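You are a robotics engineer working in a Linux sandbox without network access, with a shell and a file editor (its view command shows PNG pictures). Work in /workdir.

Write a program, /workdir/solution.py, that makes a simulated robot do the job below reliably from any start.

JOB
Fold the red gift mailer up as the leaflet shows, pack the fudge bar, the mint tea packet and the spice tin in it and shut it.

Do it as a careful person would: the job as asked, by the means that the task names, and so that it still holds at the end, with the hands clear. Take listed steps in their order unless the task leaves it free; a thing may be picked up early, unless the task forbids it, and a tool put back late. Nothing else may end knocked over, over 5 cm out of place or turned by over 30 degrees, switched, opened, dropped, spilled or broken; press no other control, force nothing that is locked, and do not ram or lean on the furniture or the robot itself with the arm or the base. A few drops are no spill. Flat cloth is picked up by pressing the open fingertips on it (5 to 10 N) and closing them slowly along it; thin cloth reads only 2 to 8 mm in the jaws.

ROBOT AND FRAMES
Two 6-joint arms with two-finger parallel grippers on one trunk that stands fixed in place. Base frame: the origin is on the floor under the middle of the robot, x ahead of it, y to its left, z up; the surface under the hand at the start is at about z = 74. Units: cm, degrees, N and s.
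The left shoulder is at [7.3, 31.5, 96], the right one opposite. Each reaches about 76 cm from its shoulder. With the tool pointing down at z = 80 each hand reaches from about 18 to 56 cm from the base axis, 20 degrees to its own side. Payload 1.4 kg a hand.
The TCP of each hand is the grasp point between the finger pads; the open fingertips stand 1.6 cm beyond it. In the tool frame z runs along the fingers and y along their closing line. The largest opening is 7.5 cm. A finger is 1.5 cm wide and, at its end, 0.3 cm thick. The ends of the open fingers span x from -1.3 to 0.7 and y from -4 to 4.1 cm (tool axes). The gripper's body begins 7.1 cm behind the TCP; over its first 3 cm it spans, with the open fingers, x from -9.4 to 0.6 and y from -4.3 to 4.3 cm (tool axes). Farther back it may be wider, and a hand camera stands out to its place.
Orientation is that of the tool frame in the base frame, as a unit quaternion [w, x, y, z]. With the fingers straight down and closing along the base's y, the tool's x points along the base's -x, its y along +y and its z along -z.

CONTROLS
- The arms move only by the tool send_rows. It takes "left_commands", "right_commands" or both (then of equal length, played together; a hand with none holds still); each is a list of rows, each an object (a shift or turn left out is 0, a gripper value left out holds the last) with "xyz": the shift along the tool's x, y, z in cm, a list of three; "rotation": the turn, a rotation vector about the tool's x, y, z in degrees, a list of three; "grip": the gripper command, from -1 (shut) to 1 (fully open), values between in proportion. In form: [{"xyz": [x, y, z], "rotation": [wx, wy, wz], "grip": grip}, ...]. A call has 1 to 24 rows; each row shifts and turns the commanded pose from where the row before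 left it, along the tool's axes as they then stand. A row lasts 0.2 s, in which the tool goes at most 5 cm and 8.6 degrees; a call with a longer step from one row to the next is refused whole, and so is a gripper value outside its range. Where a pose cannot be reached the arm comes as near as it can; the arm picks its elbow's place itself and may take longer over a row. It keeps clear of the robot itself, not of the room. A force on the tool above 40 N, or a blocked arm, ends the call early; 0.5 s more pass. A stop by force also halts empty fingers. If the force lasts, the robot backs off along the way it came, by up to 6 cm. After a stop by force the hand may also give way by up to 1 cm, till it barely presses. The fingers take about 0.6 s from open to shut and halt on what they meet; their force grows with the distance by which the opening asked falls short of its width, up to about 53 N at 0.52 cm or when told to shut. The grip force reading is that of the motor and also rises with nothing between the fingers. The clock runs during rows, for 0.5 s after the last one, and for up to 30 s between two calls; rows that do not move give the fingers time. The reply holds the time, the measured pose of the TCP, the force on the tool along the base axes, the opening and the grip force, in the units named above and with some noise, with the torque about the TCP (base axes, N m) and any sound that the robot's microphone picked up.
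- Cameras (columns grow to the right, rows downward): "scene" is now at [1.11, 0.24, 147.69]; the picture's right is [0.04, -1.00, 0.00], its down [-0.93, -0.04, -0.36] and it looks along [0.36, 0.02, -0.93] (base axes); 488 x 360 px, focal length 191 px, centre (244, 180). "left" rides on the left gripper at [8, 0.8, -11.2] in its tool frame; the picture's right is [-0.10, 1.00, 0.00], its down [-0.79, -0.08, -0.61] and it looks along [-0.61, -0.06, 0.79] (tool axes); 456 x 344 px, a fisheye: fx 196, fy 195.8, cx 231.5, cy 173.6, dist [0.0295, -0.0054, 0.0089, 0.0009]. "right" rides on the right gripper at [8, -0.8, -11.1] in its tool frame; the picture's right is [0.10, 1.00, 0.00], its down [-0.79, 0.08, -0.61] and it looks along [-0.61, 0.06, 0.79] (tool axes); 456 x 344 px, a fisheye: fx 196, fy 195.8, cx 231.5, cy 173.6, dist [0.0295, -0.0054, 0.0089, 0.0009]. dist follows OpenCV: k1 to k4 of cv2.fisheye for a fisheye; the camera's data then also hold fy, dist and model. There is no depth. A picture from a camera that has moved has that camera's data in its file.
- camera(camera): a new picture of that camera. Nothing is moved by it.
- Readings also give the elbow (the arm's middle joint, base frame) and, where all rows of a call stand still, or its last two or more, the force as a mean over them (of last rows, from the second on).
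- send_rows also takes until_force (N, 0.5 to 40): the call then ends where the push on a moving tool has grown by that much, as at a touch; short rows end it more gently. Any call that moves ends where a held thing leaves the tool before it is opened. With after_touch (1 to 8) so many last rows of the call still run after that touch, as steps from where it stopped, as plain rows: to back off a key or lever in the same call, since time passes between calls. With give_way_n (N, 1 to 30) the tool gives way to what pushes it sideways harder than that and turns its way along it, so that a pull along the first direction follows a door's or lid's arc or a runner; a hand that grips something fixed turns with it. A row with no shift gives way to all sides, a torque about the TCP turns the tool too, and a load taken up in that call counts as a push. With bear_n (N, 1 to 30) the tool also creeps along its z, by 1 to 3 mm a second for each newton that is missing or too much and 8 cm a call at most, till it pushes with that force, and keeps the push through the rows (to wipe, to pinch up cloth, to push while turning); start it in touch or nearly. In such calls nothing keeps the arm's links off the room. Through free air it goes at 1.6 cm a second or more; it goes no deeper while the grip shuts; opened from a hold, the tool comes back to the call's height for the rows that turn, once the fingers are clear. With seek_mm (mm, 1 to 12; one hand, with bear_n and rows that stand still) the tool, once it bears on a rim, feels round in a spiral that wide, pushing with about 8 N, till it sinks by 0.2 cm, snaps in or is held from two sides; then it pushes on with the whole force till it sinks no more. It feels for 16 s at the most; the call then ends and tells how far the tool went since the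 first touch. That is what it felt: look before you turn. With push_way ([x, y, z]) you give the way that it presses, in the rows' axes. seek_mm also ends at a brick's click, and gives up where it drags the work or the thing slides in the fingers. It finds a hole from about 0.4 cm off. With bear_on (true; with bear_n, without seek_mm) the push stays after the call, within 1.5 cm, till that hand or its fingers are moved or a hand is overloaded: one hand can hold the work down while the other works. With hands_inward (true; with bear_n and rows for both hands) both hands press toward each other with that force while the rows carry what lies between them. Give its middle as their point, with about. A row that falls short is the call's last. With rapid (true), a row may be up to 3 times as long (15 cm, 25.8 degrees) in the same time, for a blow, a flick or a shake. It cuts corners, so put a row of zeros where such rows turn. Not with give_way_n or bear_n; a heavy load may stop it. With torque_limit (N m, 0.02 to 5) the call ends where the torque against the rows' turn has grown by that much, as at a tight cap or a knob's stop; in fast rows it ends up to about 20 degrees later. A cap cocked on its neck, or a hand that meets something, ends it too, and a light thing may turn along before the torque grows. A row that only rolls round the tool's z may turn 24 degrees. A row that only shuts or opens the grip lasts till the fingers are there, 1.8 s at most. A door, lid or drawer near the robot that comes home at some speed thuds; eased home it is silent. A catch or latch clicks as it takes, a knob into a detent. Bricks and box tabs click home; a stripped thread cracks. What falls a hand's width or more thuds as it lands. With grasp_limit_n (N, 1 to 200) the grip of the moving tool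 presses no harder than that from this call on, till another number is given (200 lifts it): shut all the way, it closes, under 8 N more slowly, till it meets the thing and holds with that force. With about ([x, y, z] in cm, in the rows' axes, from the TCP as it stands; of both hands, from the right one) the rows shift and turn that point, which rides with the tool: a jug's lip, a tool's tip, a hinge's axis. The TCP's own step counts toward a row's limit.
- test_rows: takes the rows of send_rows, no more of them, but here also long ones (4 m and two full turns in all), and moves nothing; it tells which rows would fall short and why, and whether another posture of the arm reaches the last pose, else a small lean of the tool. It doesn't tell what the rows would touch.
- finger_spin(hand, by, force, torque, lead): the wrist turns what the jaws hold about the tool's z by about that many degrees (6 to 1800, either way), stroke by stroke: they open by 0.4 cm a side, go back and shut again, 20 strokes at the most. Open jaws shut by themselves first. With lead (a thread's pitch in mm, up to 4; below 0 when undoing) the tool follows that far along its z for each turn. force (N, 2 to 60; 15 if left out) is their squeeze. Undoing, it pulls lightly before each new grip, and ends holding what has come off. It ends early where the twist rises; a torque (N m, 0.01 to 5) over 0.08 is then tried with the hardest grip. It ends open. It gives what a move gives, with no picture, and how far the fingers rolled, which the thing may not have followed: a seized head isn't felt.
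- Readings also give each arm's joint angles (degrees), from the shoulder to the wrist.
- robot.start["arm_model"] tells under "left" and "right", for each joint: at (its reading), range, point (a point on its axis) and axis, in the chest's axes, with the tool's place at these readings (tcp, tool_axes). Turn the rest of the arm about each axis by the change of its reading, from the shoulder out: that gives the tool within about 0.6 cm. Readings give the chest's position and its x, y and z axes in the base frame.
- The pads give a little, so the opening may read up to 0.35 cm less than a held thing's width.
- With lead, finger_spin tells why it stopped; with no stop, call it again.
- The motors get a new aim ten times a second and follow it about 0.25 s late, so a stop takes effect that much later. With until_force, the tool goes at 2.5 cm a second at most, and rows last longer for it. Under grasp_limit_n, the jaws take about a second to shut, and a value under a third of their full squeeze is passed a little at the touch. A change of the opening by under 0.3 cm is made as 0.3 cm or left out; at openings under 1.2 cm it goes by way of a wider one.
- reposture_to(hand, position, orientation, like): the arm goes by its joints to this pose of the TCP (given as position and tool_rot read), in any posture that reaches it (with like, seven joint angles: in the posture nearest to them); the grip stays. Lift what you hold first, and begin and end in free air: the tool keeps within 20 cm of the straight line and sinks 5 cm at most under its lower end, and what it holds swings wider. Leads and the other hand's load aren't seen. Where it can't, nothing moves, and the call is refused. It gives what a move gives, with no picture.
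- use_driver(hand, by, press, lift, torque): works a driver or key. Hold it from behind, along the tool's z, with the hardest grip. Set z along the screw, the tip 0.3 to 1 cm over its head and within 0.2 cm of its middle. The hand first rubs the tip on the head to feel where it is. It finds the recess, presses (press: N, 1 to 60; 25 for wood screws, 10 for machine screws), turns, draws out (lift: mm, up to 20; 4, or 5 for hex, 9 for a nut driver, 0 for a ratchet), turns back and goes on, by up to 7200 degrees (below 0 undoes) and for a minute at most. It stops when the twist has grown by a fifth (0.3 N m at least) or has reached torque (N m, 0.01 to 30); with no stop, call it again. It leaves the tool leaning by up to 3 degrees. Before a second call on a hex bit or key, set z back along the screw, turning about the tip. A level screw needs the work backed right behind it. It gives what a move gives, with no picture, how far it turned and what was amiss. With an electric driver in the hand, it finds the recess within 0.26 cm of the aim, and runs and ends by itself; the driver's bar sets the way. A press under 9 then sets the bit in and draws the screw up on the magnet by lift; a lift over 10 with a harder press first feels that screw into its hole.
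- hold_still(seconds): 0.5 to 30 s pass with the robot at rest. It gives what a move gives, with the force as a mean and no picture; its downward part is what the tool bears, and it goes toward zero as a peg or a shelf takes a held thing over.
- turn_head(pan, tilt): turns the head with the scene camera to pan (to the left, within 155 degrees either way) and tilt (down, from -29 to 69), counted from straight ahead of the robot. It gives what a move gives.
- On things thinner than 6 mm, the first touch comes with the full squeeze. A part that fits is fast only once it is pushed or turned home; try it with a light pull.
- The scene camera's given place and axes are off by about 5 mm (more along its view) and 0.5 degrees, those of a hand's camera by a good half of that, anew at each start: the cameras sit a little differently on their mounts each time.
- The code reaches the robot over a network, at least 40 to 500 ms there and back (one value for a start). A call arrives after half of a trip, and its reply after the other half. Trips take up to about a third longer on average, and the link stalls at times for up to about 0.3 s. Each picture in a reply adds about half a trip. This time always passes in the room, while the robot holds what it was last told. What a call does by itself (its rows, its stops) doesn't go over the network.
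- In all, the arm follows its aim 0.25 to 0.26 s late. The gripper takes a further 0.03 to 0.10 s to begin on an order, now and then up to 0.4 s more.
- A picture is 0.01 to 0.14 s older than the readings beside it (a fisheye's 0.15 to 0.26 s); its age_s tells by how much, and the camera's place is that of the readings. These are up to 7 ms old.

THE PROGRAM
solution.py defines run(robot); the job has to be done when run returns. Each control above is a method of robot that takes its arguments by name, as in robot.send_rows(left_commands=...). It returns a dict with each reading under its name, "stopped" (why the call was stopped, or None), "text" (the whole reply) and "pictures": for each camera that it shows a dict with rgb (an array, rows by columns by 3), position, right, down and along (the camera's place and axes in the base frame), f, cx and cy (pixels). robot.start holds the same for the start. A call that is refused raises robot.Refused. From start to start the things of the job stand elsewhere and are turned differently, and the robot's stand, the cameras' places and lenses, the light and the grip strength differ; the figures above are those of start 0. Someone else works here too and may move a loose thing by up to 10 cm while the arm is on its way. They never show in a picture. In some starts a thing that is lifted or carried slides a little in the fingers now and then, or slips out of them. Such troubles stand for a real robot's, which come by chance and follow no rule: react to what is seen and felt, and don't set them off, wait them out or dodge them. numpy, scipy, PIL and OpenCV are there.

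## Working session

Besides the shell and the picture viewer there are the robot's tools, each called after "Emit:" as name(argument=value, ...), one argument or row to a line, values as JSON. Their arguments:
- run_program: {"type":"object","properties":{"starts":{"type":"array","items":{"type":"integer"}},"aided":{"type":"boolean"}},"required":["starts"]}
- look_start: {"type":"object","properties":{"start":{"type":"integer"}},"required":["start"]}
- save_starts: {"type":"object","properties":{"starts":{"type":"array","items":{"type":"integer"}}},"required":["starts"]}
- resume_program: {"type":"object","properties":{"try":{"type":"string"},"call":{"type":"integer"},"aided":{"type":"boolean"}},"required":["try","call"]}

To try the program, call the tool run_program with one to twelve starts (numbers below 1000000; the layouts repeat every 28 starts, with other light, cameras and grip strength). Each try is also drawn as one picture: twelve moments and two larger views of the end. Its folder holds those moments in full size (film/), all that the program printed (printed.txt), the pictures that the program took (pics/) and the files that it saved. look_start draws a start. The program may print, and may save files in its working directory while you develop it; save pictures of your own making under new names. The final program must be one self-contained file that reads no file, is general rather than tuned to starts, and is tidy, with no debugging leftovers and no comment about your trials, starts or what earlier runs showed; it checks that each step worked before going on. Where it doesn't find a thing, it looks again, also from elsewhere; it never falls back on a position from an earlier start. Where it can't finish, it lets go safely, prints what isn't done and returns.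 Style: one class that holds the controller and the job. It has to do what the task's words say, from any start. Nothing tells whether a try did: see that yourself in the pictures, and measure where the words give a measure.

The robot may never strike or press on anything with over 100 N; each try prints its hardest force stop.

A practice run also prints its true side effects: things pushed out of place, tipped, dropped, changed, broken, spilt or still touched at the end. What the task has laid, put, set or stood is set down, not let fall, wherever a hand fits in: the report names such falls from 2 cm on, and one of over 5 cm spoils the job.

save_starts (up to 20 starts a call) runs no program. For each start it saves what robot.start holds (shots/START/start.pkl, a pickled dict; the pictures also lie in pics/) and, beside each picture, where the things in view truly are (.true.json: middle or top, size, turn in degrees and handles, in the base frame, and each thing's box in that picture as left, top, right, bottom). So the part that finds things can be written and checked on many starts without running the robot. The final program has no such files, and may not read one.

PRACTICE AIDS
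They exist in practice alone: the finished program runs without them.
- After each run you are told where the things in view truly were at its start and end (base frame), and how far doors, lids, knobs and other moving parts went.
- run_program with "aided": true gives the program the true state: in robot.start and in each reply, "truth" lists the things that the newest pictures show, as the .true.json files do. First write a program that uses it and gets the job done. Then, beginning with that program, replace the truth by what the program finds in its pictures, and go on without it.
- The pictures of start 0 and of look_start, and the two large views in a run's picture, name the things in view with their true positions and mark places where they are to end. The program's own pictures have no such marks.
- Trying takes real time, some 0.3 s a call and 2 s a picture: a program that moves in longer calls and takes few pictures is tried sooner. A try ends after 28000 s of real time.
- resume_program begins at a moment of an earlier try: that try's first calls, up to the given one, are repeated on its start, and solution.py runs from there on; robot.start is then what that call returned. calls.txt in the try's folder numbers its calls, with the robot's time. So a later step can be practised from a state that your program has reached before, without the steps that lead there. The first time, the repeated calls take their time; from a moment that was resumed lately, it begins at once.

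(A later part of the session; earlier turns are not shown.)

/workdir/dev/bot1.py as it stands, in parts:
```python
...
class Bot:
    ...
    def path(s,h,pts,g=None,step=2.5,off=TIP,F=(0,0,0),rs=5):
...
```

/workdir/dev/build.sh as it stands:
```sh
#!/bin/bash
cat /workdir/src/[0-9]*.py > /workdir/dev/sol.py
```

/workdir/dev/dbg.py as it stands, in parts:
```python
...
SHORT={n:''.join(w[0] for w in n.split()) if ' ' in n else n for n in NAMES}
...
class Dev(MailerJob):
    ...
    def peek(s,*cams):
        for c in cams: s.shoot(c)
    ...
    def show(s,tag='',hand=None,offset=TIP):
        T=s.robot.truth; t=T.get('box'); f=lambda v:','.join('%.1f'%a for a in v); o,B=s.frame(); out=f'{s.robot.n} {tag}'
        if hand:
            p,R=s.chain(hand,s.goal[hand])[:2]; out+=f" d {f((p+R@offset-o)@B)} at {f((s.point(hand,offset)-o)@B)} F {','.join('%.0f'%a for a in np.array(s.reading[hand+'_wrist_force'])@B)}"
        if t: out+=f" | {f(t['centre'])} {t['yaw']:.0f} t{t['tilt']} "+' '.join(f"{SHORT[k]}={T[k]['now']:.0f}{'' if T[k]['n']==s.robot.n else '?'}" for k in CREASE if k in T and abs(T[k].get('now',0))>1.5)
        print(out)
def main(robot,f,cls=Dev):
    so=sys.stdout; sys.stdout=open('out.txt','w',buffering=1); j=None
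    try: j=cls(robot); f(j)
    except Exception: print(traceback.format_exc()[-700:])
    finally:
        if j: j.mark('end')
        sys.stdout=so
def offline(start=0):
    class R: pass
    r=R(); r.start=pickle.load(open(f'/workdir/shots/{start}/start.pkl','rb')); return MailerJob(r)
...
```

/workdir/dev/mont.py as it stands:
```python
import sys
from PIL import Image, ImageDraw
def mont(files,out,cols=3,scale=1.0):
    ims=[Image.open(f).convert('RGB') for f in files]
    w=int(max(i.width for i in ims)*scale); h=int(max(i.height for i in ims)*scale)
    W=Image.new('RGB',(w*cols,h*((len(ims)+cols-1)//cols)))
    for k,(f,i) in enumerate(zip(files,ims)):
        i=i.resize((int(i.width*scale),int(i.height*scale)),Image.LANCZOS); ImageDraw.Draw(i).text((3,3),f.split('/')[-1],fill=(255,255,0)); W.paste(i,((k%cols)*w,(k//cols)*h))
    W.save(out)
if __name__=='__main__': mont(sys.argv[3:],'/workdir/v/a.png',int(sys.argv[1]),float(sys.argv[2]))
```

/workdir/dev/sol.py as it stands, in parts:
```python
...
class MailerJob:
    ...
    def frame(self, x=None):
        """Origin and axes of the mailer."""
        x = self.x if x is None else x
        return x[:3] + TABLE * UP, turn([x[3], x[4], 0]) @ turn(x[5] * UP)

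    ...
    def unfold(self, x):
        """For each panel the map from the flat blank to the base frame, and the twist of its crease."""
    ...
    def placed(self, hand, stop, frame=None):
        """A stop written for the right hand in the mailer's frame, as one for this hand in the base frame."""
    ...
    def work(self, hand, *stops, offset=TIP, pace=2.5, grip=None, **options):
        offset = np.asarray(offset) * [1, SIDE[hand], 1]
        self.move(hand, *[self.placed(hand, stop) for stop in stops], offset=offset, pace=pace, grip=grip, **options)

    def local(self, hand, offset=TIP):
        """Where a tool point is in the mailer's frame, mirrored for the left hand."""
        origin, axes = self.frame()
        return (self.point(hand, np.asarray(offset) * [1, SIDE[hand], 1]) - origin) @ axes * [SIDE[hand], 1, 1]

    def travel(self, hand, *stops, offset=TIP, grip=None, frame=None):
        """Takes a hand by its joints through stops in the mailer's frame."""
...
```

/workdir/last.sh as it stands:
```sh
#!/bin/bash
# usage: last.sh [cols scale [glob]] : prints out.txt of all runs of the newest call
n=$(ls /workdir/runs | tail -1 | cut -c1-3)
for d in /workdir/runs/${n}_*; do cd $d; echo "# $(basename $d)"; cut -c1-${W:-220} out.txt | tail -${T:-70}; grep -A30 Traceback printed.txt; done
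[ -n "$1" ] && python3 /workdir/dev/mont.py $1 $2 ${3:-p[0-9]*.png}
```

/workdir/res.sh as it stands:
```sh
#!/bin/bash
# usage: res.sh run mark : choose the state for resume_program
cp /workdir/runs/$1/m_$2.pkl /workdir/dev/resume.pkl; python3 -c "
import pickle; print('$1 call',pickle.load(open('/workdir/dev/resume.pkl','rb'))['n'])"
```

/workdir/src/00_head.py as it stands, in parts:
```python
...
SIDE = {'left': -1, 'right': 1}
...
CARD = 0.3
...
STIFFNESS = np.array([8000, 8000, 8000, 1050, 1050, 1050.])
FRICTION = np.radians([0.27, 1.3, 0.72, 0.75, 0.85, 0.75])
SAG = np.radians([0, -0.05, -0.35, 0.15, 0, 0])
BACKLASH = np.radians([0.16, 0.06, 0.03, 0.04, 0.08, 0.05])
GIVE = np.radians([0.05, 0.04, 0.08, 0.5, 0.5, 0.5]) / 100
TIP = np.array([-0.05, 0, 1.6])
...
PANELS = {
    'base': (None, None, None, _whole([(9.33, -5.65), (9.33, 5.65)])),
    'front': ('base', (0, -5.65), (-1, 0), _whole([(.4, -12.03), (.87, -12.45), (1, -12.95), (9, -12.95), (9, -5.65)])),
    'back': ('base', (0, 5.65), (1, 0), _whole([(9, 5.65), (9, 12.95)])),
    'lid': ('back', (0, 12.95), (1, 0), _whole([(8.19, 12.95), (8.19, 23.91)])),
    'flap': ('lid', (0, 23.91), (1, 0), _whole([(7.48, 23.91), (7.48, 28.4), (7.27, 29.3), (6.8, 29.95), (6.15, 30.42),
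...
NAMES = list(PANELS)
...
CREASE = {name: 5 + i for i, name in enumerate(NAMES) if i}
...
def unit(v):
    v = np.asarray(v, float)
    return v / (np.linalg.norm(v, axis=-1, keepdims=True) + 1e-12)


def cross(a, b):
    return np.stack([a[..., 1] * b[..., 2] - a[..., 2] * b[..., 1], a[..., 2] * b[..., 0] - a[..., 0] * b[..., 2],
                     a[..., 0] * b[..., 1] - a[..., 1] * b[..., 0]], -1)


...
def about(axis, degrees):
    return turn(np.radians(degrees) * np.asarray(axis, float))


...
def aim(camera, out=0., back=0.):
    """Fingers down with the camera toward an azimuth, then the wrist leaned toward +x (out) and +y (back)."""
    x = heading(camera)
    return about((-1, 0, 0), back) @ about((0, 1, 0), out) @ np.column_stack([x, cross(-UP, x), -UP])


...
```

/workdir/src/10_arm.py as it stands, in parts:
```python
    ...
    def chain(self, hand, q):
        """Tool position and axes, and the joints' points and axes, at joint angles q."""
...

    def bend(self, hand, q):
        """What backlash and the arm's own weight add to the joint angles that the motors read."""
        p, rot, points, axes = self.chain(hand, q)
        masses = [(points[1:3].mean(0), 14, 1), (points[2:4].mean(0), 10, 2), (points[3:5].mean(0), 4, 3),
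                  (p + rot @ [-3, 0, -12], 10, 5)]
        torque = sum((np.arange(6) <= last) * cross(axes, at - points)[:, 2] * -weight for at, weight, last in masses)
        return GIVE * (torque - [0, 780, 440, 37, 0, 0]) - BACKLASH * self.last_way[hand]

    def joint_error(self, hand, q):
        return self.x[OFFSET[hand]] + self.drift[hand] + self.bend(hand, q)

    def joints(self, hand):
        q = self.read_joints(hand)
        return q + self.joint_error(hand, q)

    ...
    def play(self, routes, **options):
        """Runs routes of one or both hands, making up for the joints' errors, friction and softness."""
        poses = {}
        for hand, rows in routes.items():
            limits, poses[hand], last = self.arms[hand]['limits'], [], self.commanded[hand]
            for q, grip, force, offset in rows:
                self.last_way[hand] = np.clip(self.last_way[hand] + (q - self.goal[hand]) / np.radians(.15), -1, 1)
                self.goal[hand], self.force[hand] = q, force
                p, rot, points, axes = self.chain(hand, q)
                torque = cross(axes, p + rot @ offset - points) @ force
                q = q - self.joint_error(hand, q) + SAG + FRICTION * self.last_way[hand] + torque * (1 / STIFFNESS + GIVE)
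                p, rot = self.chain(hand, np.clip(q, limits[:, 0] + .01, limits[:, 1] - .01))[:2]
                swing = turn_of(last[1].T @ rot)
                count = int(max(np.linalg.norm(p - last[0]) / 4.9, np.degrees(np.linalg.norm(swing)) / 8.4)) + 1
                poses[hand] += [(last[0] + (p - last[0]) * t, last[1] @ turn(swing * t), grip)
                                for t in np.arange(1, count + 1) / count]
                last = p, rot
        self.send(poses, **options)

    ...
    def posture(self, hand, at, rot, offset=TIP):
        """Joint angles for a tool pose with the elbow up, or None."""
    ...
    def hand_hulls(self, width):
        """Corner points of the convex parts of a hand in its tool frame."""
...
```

View /workdir/v/a.png

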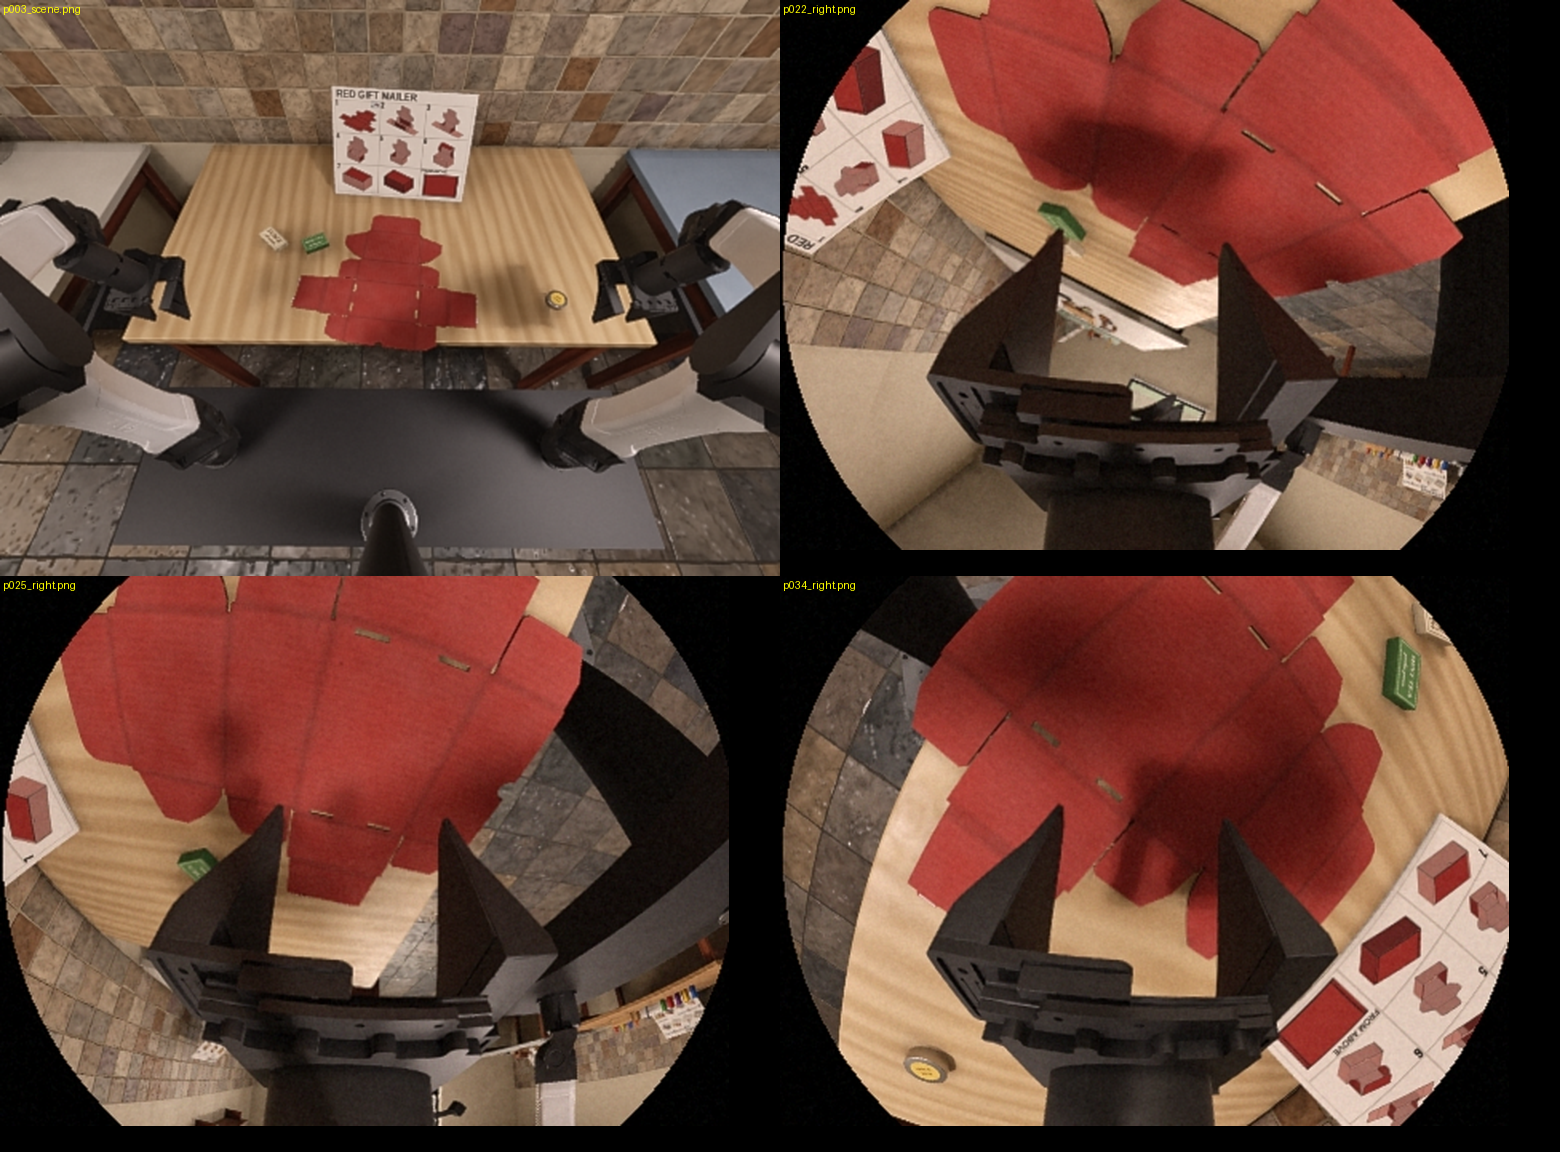

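```bash
cd /workdir; python3 - <<'E'
import re
p='src/00_head.py'; s=open(p).read()
s=s.replace("FRICTION = np.radians([0.27, 1.3, 0.72, 0.75, 0.85, 0.75])","FRICTION = np.radians([0.32, 0.46, 0.36, 0.45, 0.62, 0.5])\nLOAD_FRICTION = 0.13")
s=s.replace("SAG = np.radians([0, -0.05, -0.35, 0.15, 0, 0])","SAG = np.radians([0, -0.1, -0.25, 0.1, 0, 0])")
open(p,'w').write(s)
p='src/10_arm.py'; s=open(p).read()
s=s.replace('''    def bend(self, hand, q):
        """What backlash and the arm's own weight add to the joint angles that the motors read."""
        p, rot, points, axes = self.chain(hand, q)
''','''    def weight(self, hand, q):
        """The torque of the arm's own weight on its joints."""
        p, rot, points, axes = self.chain(hand, q)
''')
s=s.replace('''        torque = sum((np.arange(6) <= last) * cross(axes, at - points)[:, 2] * -weight for at, weight, last in masses)
        return GIVE * (torque - [0, 780, 440, 37, 0, 0]) - BACKLASH * self.last_way[hand]
''','''        return sum((np.arange(6) <= last) * cross(axes, at - points)[:, 2] * -weight for at, weight, last in masses)

    def bend(self, hand, q):
        """What backlash and the arm's own weight add to the joint angles that the motors read."""
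        return GIVE * (self.weight(hand, q) - [0, 780, 440, 37, 0, 0]) - BACKLASH * self.last_way[hand]
''')
s=s.replace('''                q = q - self.joint_error(hand, q) + SAG + FRICTION * self.last_way[hand] + torque * (1 / STIFFNESS + GIVE)
''','''                friction = FRICTION + LOAD_FRICTION * np.abs(self.weight(hand, q) - torque) / STIFFNESS
                q = q - self.joint_error(hand, q) + SAG + friction * self.last_way[hand] + torque * (1 / STIFFNESS + GIVE)
''')
open(p,'w').write(s)
E
bash dev/build.sh
cat > dev/clr.py <<'E'
# offline clearance checks and drawings
from dbg import *
from scipy.spatial import ConvexHull
def gjk(A,B):
    # distance between convex point sets (Frank-Wolfe with exact small solves)
    from scipy.optimize import nnls
    D=(A[:,None]-B[None]).reshape(-1,3); M=np.vstack([D.T,1e3*np.ones(len(D))]); w,_=nnls(M,np.array([0,0,0,1e3])); return np.linalg.norm(D.T@w/w.sum())
def hand_parts(j,h,q,width):
    p,R,pts,ax=j.chain(h,q); P={n:p+H@R.T for n,H in zip(['f+','f-','rail','motor','cam'],j.hand_hulls(width))}
    ball=np.array([v for v in np.vstack([np.eye(3),-np.eye(3),unit(np.array([(a,b,c) for a in(-1,1) for b in(-1,1) for c in(-1,1)]))])])
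    P['wrist']=np.vstack([pts[3]+3.6*ball,pts[4]+3.6*ball]); P['fore']=np.vstack([pts[2]+4*ball,pts[3]+3.5*ball]); return P
def panels(j,x=None):
    rots,shifts,_=j.unfold(j.x if x is None else x)
    return {n:np.array([(a,b,z) for a,b in PANELS[n][3] for z in(0,CARD)])@rots[i].T+shifts[i] for i,n in enumerate(NAMES)}
def near(P,Q,lim=1.5):
    o=[]
    for a,A in P.items():
        for b,B in Q.items():
            if np.any(A.min(0)-B.max(0)>lim) or np.any(B.min(0)-A.max(0)>lim): continue
            d=gjk(A,B)
            if d<lim: o.append((d,a,SHORT.get(b,b)))
    return ' '.join(f'{a}/{b}:{d:.1f}' for d,a,b in sorted(o)[:7])
def setbox(j,x=38,y=0,yaw=-90,**ang):
    j.x[:]=0; j.x[:2]=x,y; j.x[5]=np.radians(yaw); inv={v:k for k,v in SHORT.items()}
    for k,v in ang.items(): j.x[CREASE[inv[k]]]=np.radians(v)
def pose(j,h,at,rot,offset=TIP):
    s=j.placed(h,dict(at=at,rot=rot)); return j.posture(h,s['at'],s['rot'],np.asarray(offset)*[1,SIDE[h],1])
TAB={'table':np.array([(x,y,z) for x in(15,90) for y in(-70,70) for z in(70,74)],float),'plat':np.array([(x,y,z) for x in(-10,15) for y in(-40,40) for z in(86,91)],float)}
def check(j,tag,hands,lim=1.2,draw=None):
    # hands: {hand:(at,rot,offset,width)}
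    parts={}; out=tag
    for h,(at,rot,off,w) in hands.items():
        q=pose(j,h,at,rot,off)
        if q is None: out+=f' | {h} UNREACH'; continue
        parts[h]=hand_parts(j,h,q,w); out+=f' | {h[0]} q{np.degrees(q[2:]).round().astype(int).tolist()} '+near(parts[h],{**panels(j),**TAB},lim)
    if len(parts)==2: out+=' | LR '+near(parts['left'],parts['right'],3)
    print(out)
    if draw is not None: draw.append(picture(j,parts,tag))
def picture(j,parts,tag='',sc=7):
    o,B=j.frame(); ims=[]
    for ax,(u,v,cy) in enumerate((((1,0,0),(0,0,1),.85),((0,1,0),(0,0,1),.85),((1,0,0),(0,1,0),.55))):
        im=np.full((300,380,3),255,np.uint8); M=B@np.array([u,v],float).T
        f=lambda P:np.round(((P-o)@M)*[sc,-sc]+[190,300*cy]).astype(np.int32)
        for n,P in panels(j).items(): cv2.polylines(im,[cv2.convexHull(f(P))],True,(220,0,0),1,cv2.LINE_AA)
        for h,ps in parts.items():
            for n,P in ps.items(): cv2.polylines(im,[cv2.convexHull(f(P))],True,(0,130,0) if h=='left' else (0,0,220),1,cv2.LINE_AA)
        cv2.putText(im,tag if ax==0 else '',(3,12),0,.45,(0,0,0)); ims.append(im)
    return np.hstack(ims)
def save(draw): Image.fromarray(np.vstack(draw)).save('/workdir/v/a.png')
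E
cat > dev/t1.py <<'E'
from clr import *
j=offline(18); D=[]
for a in (0,30,55):
    setbox(j,40,0,back=a); R=about((1,0,0),a); e=np.array([11.2,12.56,0]); at=[0,5.65,0]+R@(e-[0,5.65,0])
    for lean in (0,15,30):
        check(j,f'a{a} lean{lean}',{'right':(at,aim(0,lean,8),(.3,-3.75,1.6),7.5),'left':((-2,-3.3,.3),aim(-90,10,-22),(.7,0,1.6),7.5)},draw=D if lean==15 else None)
save(D)
E
cd dev && python3 t1.py
```

```text
a0 lean0 | r q[41, 74, 86, -63] f-/rbe:0.0 f-/table:0.0 f-/rw:0.4 f-/back:0.5 f+/ro:0.7 f+/base:1.0 f-/lid:1.0 | l q[105, 12, 98, 42] f+/table:0.0 f+/base:0.0 f-/base:0.6 f-/table:0.9 | LR rail/f+:1.7 f-/f+:2.3 rail/rail:3.0
a0 lean15 | r q[59, 60, 73, -67] f-/table:0.0 f-/rbe:0.0 f-/rw:0.6 f+/ro:0.6 f-/back:0.9 f+/table:0.9 f+/rbe:1.0 | l q[105, 12, 98, 42] f+/table:0.0 f+/base:0.0 f-/base:0.6 f-/table:0.9 | LR rail/f+:1.4 f-/f+:1.8
a0 lean30 | r q[71, 50, 59, -70] f-/table:0.0 f-/rbe:0.0 f+/ro:0.5 f-/rw:0.7 f+/table:0.8 f+/rbe:0.9 f-/back:1.2 | l q[105, 12, 98, 42] f+/table:0.0 f+/base:0.0 f-/base:0.6 f-/table:0.9 | LR f-/f+:2.2
a30 lean0 | r q[45, 76, 86, -62] f-/rbe:0.0 f-/rw:0.0 f-/back:0.4 f-/lid:0.6 | l q[105, 12, 98, 42] f+/table:0.0 f+/base:0.0 f-/base:0.6 f-/table:0.9 | LR rail/f+:0.2 f-/f+:0.4 rail/rail:2.0 f-/rail:2.2
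a30 lean15 | r q[62, 63, 73, -66] f-/rbe:0.0 f-/rw:0.2 f-/back:0.8 | l q[105, 12, 98, 42] f+/table:0.0 f+/base:0.0 f-/base:0.6 f-/table:0.9 | LR f-/f+:0.9 rail/f+:1.3 f-/rail:2.7 rail/rail:3.0
a30 lean30 | r q[73, 53, 59, -70] f-/rbe:0.0 f-/rw:0.3 f-/back:1.1 | l q[105, 12, 98, 42] f+/table:0.0 f+/base:0.0 f-/base:0.6 f-/table:0.9 | LR f-/f+:2.1
a55 lean0 | r q[54, 74, 86, -61] f-/rbe:0.0 f-/lid:0.0 f-/rw:0.0 f-/back:0.3 | l q[105, 12, 98, 42] f+/table:0.0 f+/base:0.0 f-/base:0.6 f-/table:0.9 | LR rail/f+:0.0 f-/f+:0.0 rail/rail:0.9 motor/f+:1.2 f-/rail:1.6 motor/rail:2.8
a55 lean15 | r q[69, 62, 73, -65] f-/rbe:0.0 f-/rw:0.0 f-/lid:0.5 f-/back:0.8 | l q[105, 12, 98, 42] f+/table:0.0 f+/base:0.0 f-/base:0.6 f-/table:0.9 | LR f-/f+:0.1 rail/f+:1.1 rail/rail:2.1 wrist/f+:2.1 motor/f+:2.9
a55 lean30 | r q[80, 53, 59, -69] f-/rbe:0.0 f-/rw:0.0 f-/back:1.1 | l q[105, 12, 98, 42] f+/table:0.0 f+/base:0.0 f-/base:0.6 f-/table:0.9 | LR f-/f+:2.1
```

View /workdir/v/a.png

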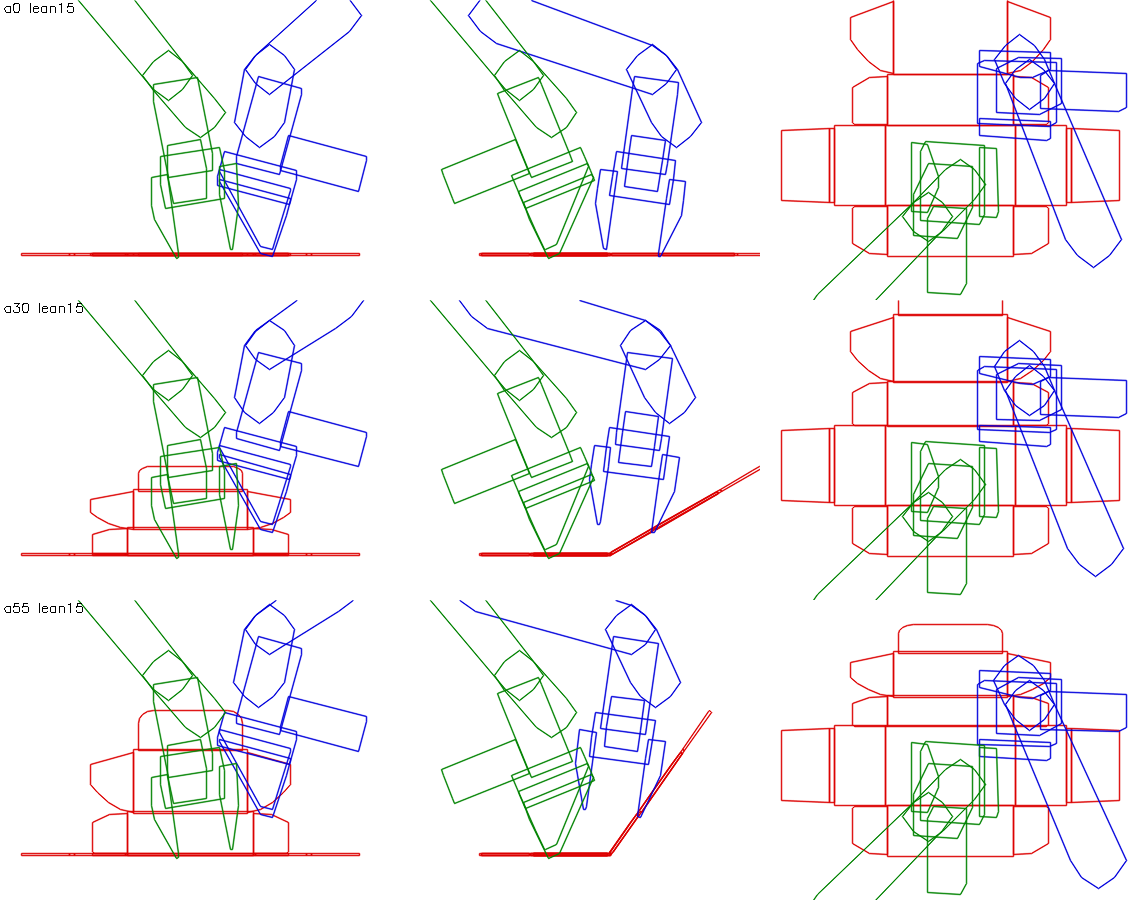

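```bash
cd /workdir; ./res.sh 015_start18 cal; cat > solution.py <<'E'
import sys; sys.path.insert(0,'/workdir/dev')
from dbg import *
def job(j):
    H,Wk='left','right'; ho=np.array((.7,0,1.6))
    j.travel(H,dict(at=(0,-3,7),rot=aim(-90,0,-22)),offset=ho,grip=1)
    j.work(H,dict(at=(0,-3,1.2)),dict(at=(0,-3,.2),pace=.5),dict(push=(0,0,-25)),offset=ho); j.show('hold',H,ho)
    off=np.array((.6,-3.75,1.6)); e=np.array([11.6,12.55,0]); rot=aim(0,20,9)
    j.travel(Wk,dict(at=e+[1.4,1.1,5],rot=rot),offset=off,grip=1)
    j.work(Wk,dict(at=e+[1.4,1.1,1]),dict(at=e+[1.4,1.1,-.4],pace=.5),offset=off); z0=j.local(Wk,off)[2]; j.show('touch',Wk,off)
    j.work(Wk,dict(at=e+[0,.5,z0-.1]),dict(at=e+[0,0,z0-.1]),dict(push=(0,-8,-1)),offset=off,pace=.4); j.show('slide',Wk,off); j.peek(Wk)
    for group in (((5,8),(10,8),(18,8)),((26,8),(35,7)),((45,6),(55,4))):
        S=[]
        for a,N in group:
            R=about((1,0,0),a); S.append(dict(at=[0,5.65,0]+R@(e-[0,5.65,0])+[0,0,z0],push=-N*R[:,1]))
        j.work(Wk,*S,offset=off,pace=.6); j.show(f'a{a}',Wk,off)
    j.peek('scene',Wk)
    at=S[-1]['at']; j.work(Wk,dict(at=at+[1,0,0]),dict(at=at+[6,0,1]),dict(at=at+[10,0,5]),offset=off,pace=1); j.peek('scene',Wk); j.show()
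def run(robot): main(robot,job)
E
```

```text
015_start18 call 35
```

Emit:
resume_program(
  try="015_start18",
  call=35,
  aided=true,
)

```text
start 18: the program ran to its end; ended at 88 s after 14 calls; force stops 0; side effects: treats is still touched; picture: runs/018_start18/film.png
truly, at the start (base frame, cm): red gift mailer middle [42.0, 1.5, 74.1], turned -97.0 degrees; fudge bar middle [62.2, 35.2, 74.9], turned -135.0 degrees; red gift mailer inside top [42.4, 1.4, 74.3], turned -97.0 degrees; mint tea packet middle [60.9, 22.5, 74.9], turned -63.0 degrees; spice tin middle [42.2, -44.5, 74.9], turned 39.0 degrees; red gift mailer right front ear middle [31.6, -8.9, 74.1], turned to -0.0 degrees (shut 90.0, open 0.0); red gift mailer right outer wall middle [40.5, -11.4, 74.1], turned to -0.0 degrees (shut 90.0, open 0.0); red gift mailer right wall top middle [40.1, -15.4, 74.1], turned to 0.0 degrees (shut 90.0, open 0.0); red gift mailer front wall middle [32.8, 2.6, 74.1], turned to -0.0 degrees (shut 90.0, open 0.0); red gift mailer right inner wall middle [39.6, -19.3, 74.1], turned to 0.0 degrees (shut 90.0, open 0.0); red gift mailer right back ear middle [49.8, -11.0, 74.1], turned to 0.0 degrees (shut 90.0, open 0.0); red gift mailer back wall middle [51.3, 0.4, 74.1], turned to -0.0 degrees (shut 90.0, open 0.0); red gift mailer left front ear middle [34.3, 14.0, 74.1], turned to -0.0 degrees (shut 90.0, open 0.0); red gift mailer left outer wall middle [43.5, 14.4, 74.1], turned to -0.0 degrees (shut 90.0, open 0.0); red gift mailer right lid wing middle [59.0, -11.5, 74.1], turned to 0.0 degrees (shut 90.0, open 0.0); red gift mailer left back ear middle [52.5, 11.9, 74.1], turned to 0.0 degrees (shut 90.0, open 0.0)
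truly, at the end (base frame, cm): red gift mailer middle [42.1, 1.4, 74.1], turned -97.0 degrees; fudge bar middle [62.2, 35.2, 74.9], turned -135.0 degrees; red gift mailer inside top [42.5, 1.4, 74.3], turned -97.0 degrees; mint tea packet middle [60.9, 22.5, 74.9], turned -63.0 degrees; spice tin middle [42.2, -44.5, 74.9], turned 39.0 degrees; red gift mailer front wall middle [32.9, 2.5, 74.2], turned to 0.0 degrees (shut 90.0, open 0.0); red gift mailer right front ear middle [31.6, -8.9, 74.2], turned to 0.0 degrees (shut 90.0, open 0.0); red gift mailer left front ear middle [34.3, 13.9, 74.2], turned to 0.0 degrees (shut 90.0, open 0.0); red gift mailer back wall middle [51.3, 0.4, 74.2], turned to -0.0 degrees (shut 90.0, open 0.0); red gift mailer right outer wall middle [40.6, -11.5, 74.2], turned to 0.0 degrees (shut 90.0, open 0.0); red gift mailer left outer wall middle [43.6, 14.4, 74.2], turned to 0.0 degrees (shut 90.0, open 0.0); red gift mailer right inner wall middle [39.7, -19.3, 74.2], turned to 0.0 degrees (shut 90.0, open 0.0); red gift mailer right wall top middle [40.1, -15.4, 74.2], turned to 0.0 degrees (shut 90.0, open 0.0); red gift mailer right back ear middle [49.9, -11.1, 74.2], turned to 0.0 degrees (shut 90.0, open 0.0); red gift mailer left back ear middle [52.5, 11.8, 74.2], turned to 0.0 degrees (shut 90.0, open 0.0); red gift mailer left wall top middle [44.0, 18.3, 74.2], turned to -0.0 degrees (shut 90.0, open 0.0)
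truly, parts that move: red gift mailer right front ear turns from 90 (shut) to 0 (open) degrees: -0 at the start, -0 to -0 on the way, 0 at the end; red gift mailer right outer wall turns from 90 (shut) to 0 (open) degrees: -0 at the start, -0 to -0 on the way, 0 at the end; red gift mailer right wall top turns from 90 (shut) to 0 (open) degrees: 0 at the start, 0 to 0 on the way, 0 at the end; red gift mailer front wall turns from 90 (shut) to 0 (open) degrees: -0 at the start, -0 to -0 on the way, 0 at the end; red gift mailer right inner wall turns from 90 (shut) to 0 (open) degrees: 0 at the start, 0 to 0 on the way, 0 at the end; red gift mailer right back ear turns from 90 (shut) to 0 (open) degrees: 0 at the start, 0 to 0 on the way, 0 at the end; red gift mailer back wall turns from 90 (shut) to 0 (open) degrees: -0 at the start, -0 to -0 on the way, -0 at the end; red gift mailer left front ear turns from 90 (shut) to 0 (open) degrees: -0 at the start, -0 to -0 on the way, 0 at the end
```

```bash
cd /workdir; ./last.sh 3 1
```

```text
# 018_start18
37 hold d -0.0,-3.0,0.2 at -0.1,-4.3,-0.4 F -1,-1,26 | 42.1,1.4,74.1 -97 t0 
39 touch d 13.0,13.6,-0.4 at 12.6,13.2,0.1 F -1,1,5 | 42.1,1.4,74.1 -97 t0 
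40 slide d 11.6,12.5,0.0 at 11.6,12.1,0.0 F -1,12,0 | 42.1,1.4,74.1 -97 t0 
42 a18 d 11.6,12.2,2.2 at 13.3,5.8,0.7 F -2,9,-1 | 42.1,1.4,74.1 -97 t0 
43 a35 d 11.6,11.3,4.1 at 12.9,3.9,1.9 F -3,10,-1 | 42.1,1.4,74.1 -97 t0 
44 a55 d 11.6,9.6,5.8 at 12.0,6.5,4.0 F -4,9,-1 | 42.1,1.4,74.1 -97 t0 
49  | 42.1,1.4,74.1 -97 t0 
== end call 49 t=87.0
```

```bash
cd /workdir; cat > solution.py <<'E'
import sys; sys.path.insert(0,'/workdir/dev')
from dbg import *
def trial(j,h,tag,e,n,rot,off,N,names,grip=1,top=1.6,lead=1.2):
    e=np.array([*e,0.]); n=np.array([*n,0.]); off=np.array(off); T=j.robot.truth
    j.travel(h,dict(at=e+lead*n+[0,0,4],rot=rot),offset=off,grip=grip)
    j.work(h,dict(at=e+lead*n+[0,0,1]),dict(at=e+lead*n+[0,0,-.4],pace=.5),offset=off); z0=j.local(h,off)[2]
    j.work(h,dict(at=e+[0,0,z0-.15]),dict(push=-N*n+[0,0,-1]),dict(push=-N*n+[0,0,-1]),offset=off,pace=.4); p=j.local(h,off); out=f'{tag} z0 {z0:.2f} edge {(p-e)@n:.2f} z {p[2]:.2f}:'
    for z in np.arange(.3,top+.01,.3):
        j.work(h,dict(at=p+[0,0,z],push=-N*n),offset=off); q=j.local(h,off)
        out+=f' [{(q-p)@n:.2f} {q[2]-p[2]:.2f} '+'/'.join('%.0f'%T[k]['now'] for k in names)+']'
        if (q-p)@n<-1.5: break
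    print(out)
    j.work(h,dict(at=q+[0,0,.3]),dict(at=e+2*n+[0,0,q[2]+.5]),dict(at=e+2*n+[0,0,4]),offset=off)
def job(j):
    H,Wk='left','right'; ho=np.array((.7,0,1.6))
    j.travel(H,dict(at=(-2,-3,7),rot=aim(-90,5,-22)),offset=ho,grip=1)
    j.work(H,dict(at=(-2,-3,1.2)),dict(at=(-2,-3,.2),pace=.5),dict(push=(0,0,-25)),offset=ho); j.peek('scene')
    S=['right outer','right top','right inner']; E=['back','right back ear']
    for tilt in (8,25):
        trial(j,Wk,f'side pad tilt{tilt}',(24.2,0),(1,0),aim(-90,tilt,0),(0,-3.75,1.6),6,S)
    trial(j,Wk,'side pad lean20',(24.2,0),(1,0),aim(-90,8,-20),(.6,-3.75,1.6),6,S)
    trial(j,Wk,'side shut flat',(24.2,0),(1,0),aim(-90,15,0),(0,.3,1.6),6,S,grip=-1)
    trial(j,Wk,'side shut narrow 40',(24.2,0),(1,0),aim(0,42,0),(.3,0,1.6),6,S,grip=-1,lead=2)
    trial(j,Wk,'ear lean0',(11.3,12.55),(0,1),aim(0,5,9),(0,-3.75,1.6),6,E,lead=.9)
    trial(j,Wk,'ear lean20',(11.6,12.55),(0,1),aim(0,20,9),(.6,-3.75,1.6),6,E,lead=.9)
    trial(j,Wk,'ear lean20 tilt20',(11.6,12.55),(0,1),aim(0,20,20),(.6,-3.75,1.6),6,E,lead=.9)
def run(robot): main(robot,job)
E
```

```text
(no output)
```

Emit:
resume_program(
  try="015_start18",
  call=35,
  aided=true,
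)

```text
start 18: the program ran to its end; ended at 132 s after 44 calls; force stops 0; side effects: treats is still touched; picture: runs/019_start18/film.png
truly, at the start (base frame, cm): red gift mailer middle [42.0, 1.5, 74.1], turned -97.0 degrees; fudge bar middle [62.2, 35.2, 74.9], turned -135.0 degrees; red gift mailer inside top [42.4, 1.4, 74.3], turned -97.0 degrees; mint tea packet middle [60.9, 22.5, 74.9], turned -63.0 degrees; spice tin middle [42.2, -44.5, 74.9], turned 39.0 degrees; red gift mailer right front ear middle [31.6, -8.9, 74.1], turned to -0.0 degrees (shut 90.0, open 0.0); red gift mailer right outer wall middle [40.5, -11.4, 74.1], turned to -0.0 degrees (shut 90.0, open 0.0); red gift mailer right wall top middle [40.1, -15.4, 74.1], turned to 0.0 degrees (shut 90.0, open 0.0); red gift mailer front wall middle [32.8, 2.6, 74.1], turned to -0.0 degrees (shut 90.0, open 0.0); red gift mailer right inner wall middle [39.6, -19.3, 74.1], turned to 0.0 degrees (shut 90.0, open 0.0); red gift mailer right back ear middle [49.8, -11.0, 74.1], turned to 0.0 degrees (shut 90.0, open 0.0); red gift mailer back wall middle [51.3, 0.4, 74.1], turned to -0.0 degrees (shut 90.0, open 0.0); red gift mailer left front ear middle [34.3, 14.0, 74.1], turned to -0.0 degrees (shut 90.0, open 0.0); red gift mailer left outer wall middle [43.5, 14.4, 74.1], turned to -0.0 degrees (shut 90.0, open 0.0); red gift mailer right lid wing middle [59.0, -11.5, 74.1], turned to 0.0 degrees (shut 90.0, open 0.0); red gift mailer left back ear middle [52.5, 11.9, 74.1], turned to 0.0 degrees (shut 90.0, open 0.0)
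truly, at the end (base frame, cm): red gift mailer middle [42.1, 1.6, 74.1], turned -97.0 degrees; fudge bar middle [62.2, 35.2, 74.9], turned -135.0 degrees; red gift mailer inside top [42.5, 1.6, 74.3], turned -97.0 degrees; mint tea packet middle [60.9, 22.5, 74.9], turned -63.0 degrees; spice tin middle [42.2, -44.5, 74.9], turned 39.0 degrees; red gift mailer front wall middle [32.9, 2.7, 74.2], turned to 0.0 degrees (shut 90.0, open 0.0); red gift mailer right inner wall middle [39.7, -19.2, 74.2], turned to 0.0 degrees (shut 90.0, open 0.0); red gift mailer right front ear middle [31.7, -8.8, 74.2], turned to 0.0 degrees (shut 90.0, open 0.0); red gift mailer right wall top middle [40.2, -15.3, 74.2], turned to -0.0 degrees (shut 90.0, open 0.0); red gift mailer right outer wall middle [40.6, -11.3, 74.2], turned to 0.0 degrees (shut 90.0, open 0.0); red gift mailer back wall middle [51.4, 0.6, 74.2], turned to -0.0 degrees (shut 90.0, open 0.0); red gift mailer left front ear middle [34.3, 14.1, 74.2], turned to 0.0 degrees (shut 90.0, open 0.0); red gift mailer left outer wall middle [43.6, 14.5, 74.2], turned to 0.0 degrees (shut 90.0, open 0.0); red gift mailer right back ear middle [49.9, -10.9, 74.2], turned to 0.0 degrees (shut 90.0, open 0.0); red gift mailer left back ear middle [52.5, 12.0, 74.2], turned to 0.0 degrees (shut 90.0, open 0.0); red gift mailer left wall top middle [44.0, 18.5, 74.2], turned to -0.0 degrees (shut 90.0, open 0.0)
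truly, parts that move: red gift mailer right front ear turns from 90 (shut) to 0 (open) degrees: -0 at the start, -0 to -0 on the way, 0 at the end; red gift mailer right outer wall turns from 90 (shut) to 0 (open) degrees: -0 at the start, -0 to 2.7 on the way, 0 at the end; red gift mailer right wall top turns from 90 (shut) to 0 (open) degrees: 0 at the start, 0 to 5.9 on the way, -0 at the end; red gift mailer front wall turns from 90 (shut) to 0 (open) degrees: -0 at the start, -0 to -0 on the way, 0 at the end; red gift mailer right inner wall turns from 90 (shut) to 0 (open) degrees: 0 at the start, 0 to 5.8 on the way, 0 at the end; red gift mailer right back ear turns from 90 (shut) to 0 (open) degrees: 0 at the start, 0 to 0 on the way, 0 at the end; red gift mailer back wall turns from 90 (shut) to 0 (open) degrees: -0 at the start, -0 to -0 on the way, -0 at the end; red gift mailer left front ear turns from 90 (shut) to 0 (open) degrees: -0 at the start, -0 to -0 on the way, 0 at the end
```

```bash
cd /workdir; ./last.sh
```

```text
# 019_start18
side pad tilt8 z0 0.14 edge -0.14 z 0.14: [-0.01 0.50 2/0/-0] [-0.04 0.58 2/0/0] [-0.06 0.83 2/1/1] [-0.09 1.32 2/3/3] [-0.11 1.50 2/4/4]
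side pad tilt25 z0 0.18 edge -0.09 z 0.28: [-0.03 0.10 0/0/1] [-0.06 0.56 2/1/1] [-0.06 0.66 2/1/1] [-0.07 1.11 2/3/3] [-0.29 1.47 3/5/5]
side pad lean20 z0 0.19 edge -0.22 z 0.38: [-0.06 0.23 1/0/1] [-0.05 0.55 2/1/1] [-0.10 0.91 2/3/2] [-0.12 1.29 2/4/4] [-0.17 1.55 2/5/5]
side shut flat z0 0.17 edge -0.23 z 0.31: [-0.00 0.37 1/1/1] [-0.04 0.58 1/2/1] [-0.10 1.09 1/3/3] [-0.13 1.41 1/5/5] [-0.20 1.69 1/6/6]
side shut narrow 40 z0 0.27 edge 0.01 z 0.36: [-1.68 0.90 0/-0/0]
ent call last):
  File "/workdir/dev/dbg.py", line 66, in main
    try: j=cls(robot); f(j)
                       ~^^^
  File "solution.py", line 24, in job
    trial(j,Wk,'ear lean0',(11.3,12.55),(0,1),aim(0,5,9),(0,-3.75,1.6),6,E,lead=.9)
    ~~~~~^^^^^^^^^^^^^^^^^^^^^^^^^^^^^^^^^^^^^^^^^^^^^^^^^^^^^^^^^^^^^^^^^^^^^^^^^^
  File "solution.py", line 5, in trial
    j.travel(h,dict(at=e+lead*n+[0,0,4],rot=rot),offset=off,grip=grip)
    ~~~~~~~~^^^^^^^^^^^^^^^^^^^^^^^^^^^^^^^^^^^^^^^^^^^^^^^^^^^^^^^^^^
  File "/workdir/dev/sol.py", line 632, in travel
    raise Trouble(f"the {hand} hand cannot reach {np.round(stop['at']).tolist()}")
sol.Trouble: the right hand cannot reach [54.0, -12.0, 78.0]

== end call 79 t=132.2
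```

```bash
cd /workdir; python3 - <<'E'
s=open('solution.py').read()
a=s.index("    for tilt in (8,25)"); b=s.index("def run")
s=s[:a]+'''    trial(j,Wk,'ear lean10',(11.4,12.55),(0,1),aim(0,10,6),(.3,-3.75,1.6),6,E,lead=.9,top=1)
    trial(j,Wk,'ear lean20',(11.6,12.55),(0,1),aim(0,20,9),(.6,-3.75,1.6),6,E,lead=.9,top=1)
    trial(j,Wk,'ear lean20 tilt18',(11.6,12.55),(0,1),aim(0,22,18),(.6,-3.75,1.6),6,E,lead=.9,top=1)
    trial(j,Wk,'ear lean35',(11.6,12.55),(0,1),aim(0,35,10),(.6,-3.75,1.6),6,E,lead=.9,top=1)
    n=np.array([.507,.862]); Z=about(UP,-30.4)
    trial(j,Wk,'ear slope lean15',(12.7,11.87),n,Z@aim(0,15,10),(.3,-3.75,1.6),6,E,lead=1.2,top=1)
    n=np.array([.337,.942]); Z=about(UP,-19.7)
    trial(j,Wk,'wing lean35',(11.5,22.2),n,Z@aim(0,40,5),(.6,-3.75,1.6),6,['back','lid','right wing'],lead=1.2,top=3)
'''+s[b:]
s=s.replace("def trial(j,h,tag,e,n,rot,off,N,names,grip=1,top=1.6,lead=1.2):","def trial(j,h,tag,*a,**k):\n    try: trial1(j,h,tag,*a,**k)\n    except Trouble as e: print(tag,e)\ndef trial1(j,h,tag,e,n,rot,off,N,names,grip=1,top=1.6,lead=1.2):")
open('solution.py','w').write(s)
E
cat dev/resume.pkl | wc -c
```

```text
34129
```

Emit:
resume_program(
  try="015_start18",
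  call=35,
  aided=true,
)

```text
start 18: the program ran to its end; ended at 132 s after 44 calls; force stops 0; side effects: treats is still touched; picture: runs/020_start18/film.png
truly, at the start (base frame, cm): red gift mailer middle [42.0, 1.5, 74.1], turned -97.0 degrees; fudge bar middle [62.2, 35.2, 74.9], turned -135.0 degrees; red gift mailer inside top [42.4, 1.4, 74.3], turned -97.0 degrees; mint tea packet middle [60.9, 22.5, 74.9], turned -63.0 degrees; spice tin middle [42.2, -44.5, 74.9], turned 39.0 degrees; red gift mailer right front ear middle [31.6, -8.9, 74.1], turned to -0.0 degrees (shut 90.0, open 0.0); red gift mailer right outer wall middle [40.5, -11.4, 74.1], turned to -0.0 degrees (shut 90.0, open 0.0); red gift mailer right wall top middle [40.1, -15.4, 74.1], turned to 0.0 degrees (shut 90.0, open 0.0); red gift mailer front wall middle [32.8, 2.6, 74.1], turned to -0.0 degrees (shut 90.0, open 0.0); red gift mailer right inner wall middle [39.6, -19.3, 74.1], turned to 0.0 degrees (shut 90.0, open 0.0); red gift mailer right back ear middle [49.8, -11.0, 74.1], turned to 0.0 degrees (shut 90.0, open 0.0); red gift mailer back wall middle [51.3, 0.4, 74.1], turned to -0.0 degrees (shut 90.0, open 0.0); red gift mailer left front ear middle [34.3, 14.0, 74.1], turned to -0.0 degrees (shut 90.0, open 0.0); red gift mailer left outer wall middle [43.5, 14.4, 74.1], turned to -0.0 degrees (shut 90.0, open 0.0); red gift mailer right lid wing middle [59.0, -11.5, 74.1], turned to 0.0 degrees (shut 90.0, open 0.0); red gift mailer left back ear middle [52.5, 11.9, 74.1], turned to 0.0 degrees (shut 90.0, open 0.0)
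truly, at the end (base frame, cm): red gift mailer middle [41.8, 1.6, 74.1], turned -99.0 degrees; fudge bar middle [62.2, 35.2, 74.9], turned -135.0 degrees; red gift mailer inside top [42.2, 1.5, 74.3], turned -99.0 degrees; mint tea packet middle [60.9, 22.5, 74.9], turned -63.0 degrees; spice tin middle [42.2, -44.5, 74.9], turned 39.0 degrees; red gift mailer front wall middle [32.6, 3.0, 74.2], turned to 0.0 degrees (shut 90.0, open 0.0); red gift mailer right lid wing middle [58.3, -12.0, 74.2], turned to 0.9 degrees (shut 90.0, open 0.0); red gift mailer right front ear middle [31.0, -8.4, 74.2], turned to 0.0 degrees (shut 90.0, open 0.0); red gift mailer right outer wall middle [39.8, -11.3, 74.2], turned to 0.0 degrees (shut 90.0, open 0.0); red gift mailer back wall middle [51.0, 0.1, 74.2], turned to 0.0 degrees (shut 90.0, open 0.0); red gift mailer lid middle [60.0, -1.2, 74.2], turned to -0.0 degrees (shut 90.0, open 0.0); red gift mailer tuck flap middle [68.7, -2.6, 74.2], turned to 0.0 degrees (shut 90.0, open 0.0); red gift mailer left front ear middle [34.4, 14.3, 74.2], turned to 0.0 degrees (shut 90.0, open 0.0); red gift mailer right back ear middle [49.1, -11.2, 74.2], turned to 0.1 degrees (shut 90.0, open 0.0); red gift mailer left outer wall middle [43.7, 14.4, 74.2], turned to 0.0 degrees (shut 90.0, open 0.0); red gift mailer right wall top middle [39.2, -15.2, 74.2], turned to -0.0 degrees (shut 90.0, open 0.0)
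truly, parts that move: red gift mailer right front ear turns from 90 (shut) to 0 (open) degrees: -0 at the start, -0 to -0 on the way, 0 at the end; red gift mailer right outer wall turns from 90 (shut) to 0 (open) degrees: -0 at the start, -0 to -0 on the way, 0 at the end; red gift mailer right wall top turns from 90 (shut) to 0 (open) degrees: 0 at the start, 0 to 0 on the way, -0 at the end; red gift mailer front wall turns from 90 (shut) to 0 (open) degrees: -0 at the start, -0 to -0 on the way, 0 at the end; red gift mailer right inner wall turns from 90 (shut) to 0 (open) degrees: 0 at the start, 0 to 0 on the way, -0 at the end; red gift mailer right back ear turns from 90 (shut) to 0 (open) degrees: 0 at the start, 0 to 7.7 on the way, 0.1 at the end; red gift mailer back wall turns from 90 (shut) to 0 (open) degrees: -0 at the start, -0 to 5.8 on the way, 0 at the end; red gift mailer left front ear turns from 90 (shut) to 0 (open) degrees: -0 at the start, -0 to -0 on the way, 0 at the end
```

```bash
cd /workdir; ./last.sh
```

```text
# 020_start18
ear lean10 z0 0.15 edge -0.31 z 0.12: [-0.02 0.18 -0/0] [-1.64 0.35 -0/-0]
ear lean20 z0 0.07 edge -0.50 z 0.05: [-0.03 0.07 -0/-0] [-0.55 0.38 -0/-0] [-3.13 0.46 -0/-0]
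ear lean20 tilt18 the right hand cannot reach [54.0, -12.0, 78.0]
ear lean35 z0 0.08 edge -0.86 z 0.01: [-0.06 0.09 -0/0] [-0.11 0.34 1/2] [-0.18 0.44 2/3]
ear slope lean15 z0 0.19 edge -0.78 z 0.19: [-0.08 0.08 -0/1] [-0.08 0.29 0/4] [-0.08 0.67 2/8]
wing lean35 z0 0.01 edge -0.90 z -0.05: [-0.15 0.06 -0/0/-0] [-0.15 0.08 -0/0/0] [-0.20 0.63 2/1/1] [-0.18 1.10 2/2/1] [-0.23 1.20 3/2/2] [-0.23 1.45 3/2/2] [-0.28 1.84 4/3/2] [-0.31 2.03 4/3/3] [-0.31 2.31 5/4/3] [-0.35
== end call 79 t=131.9
```

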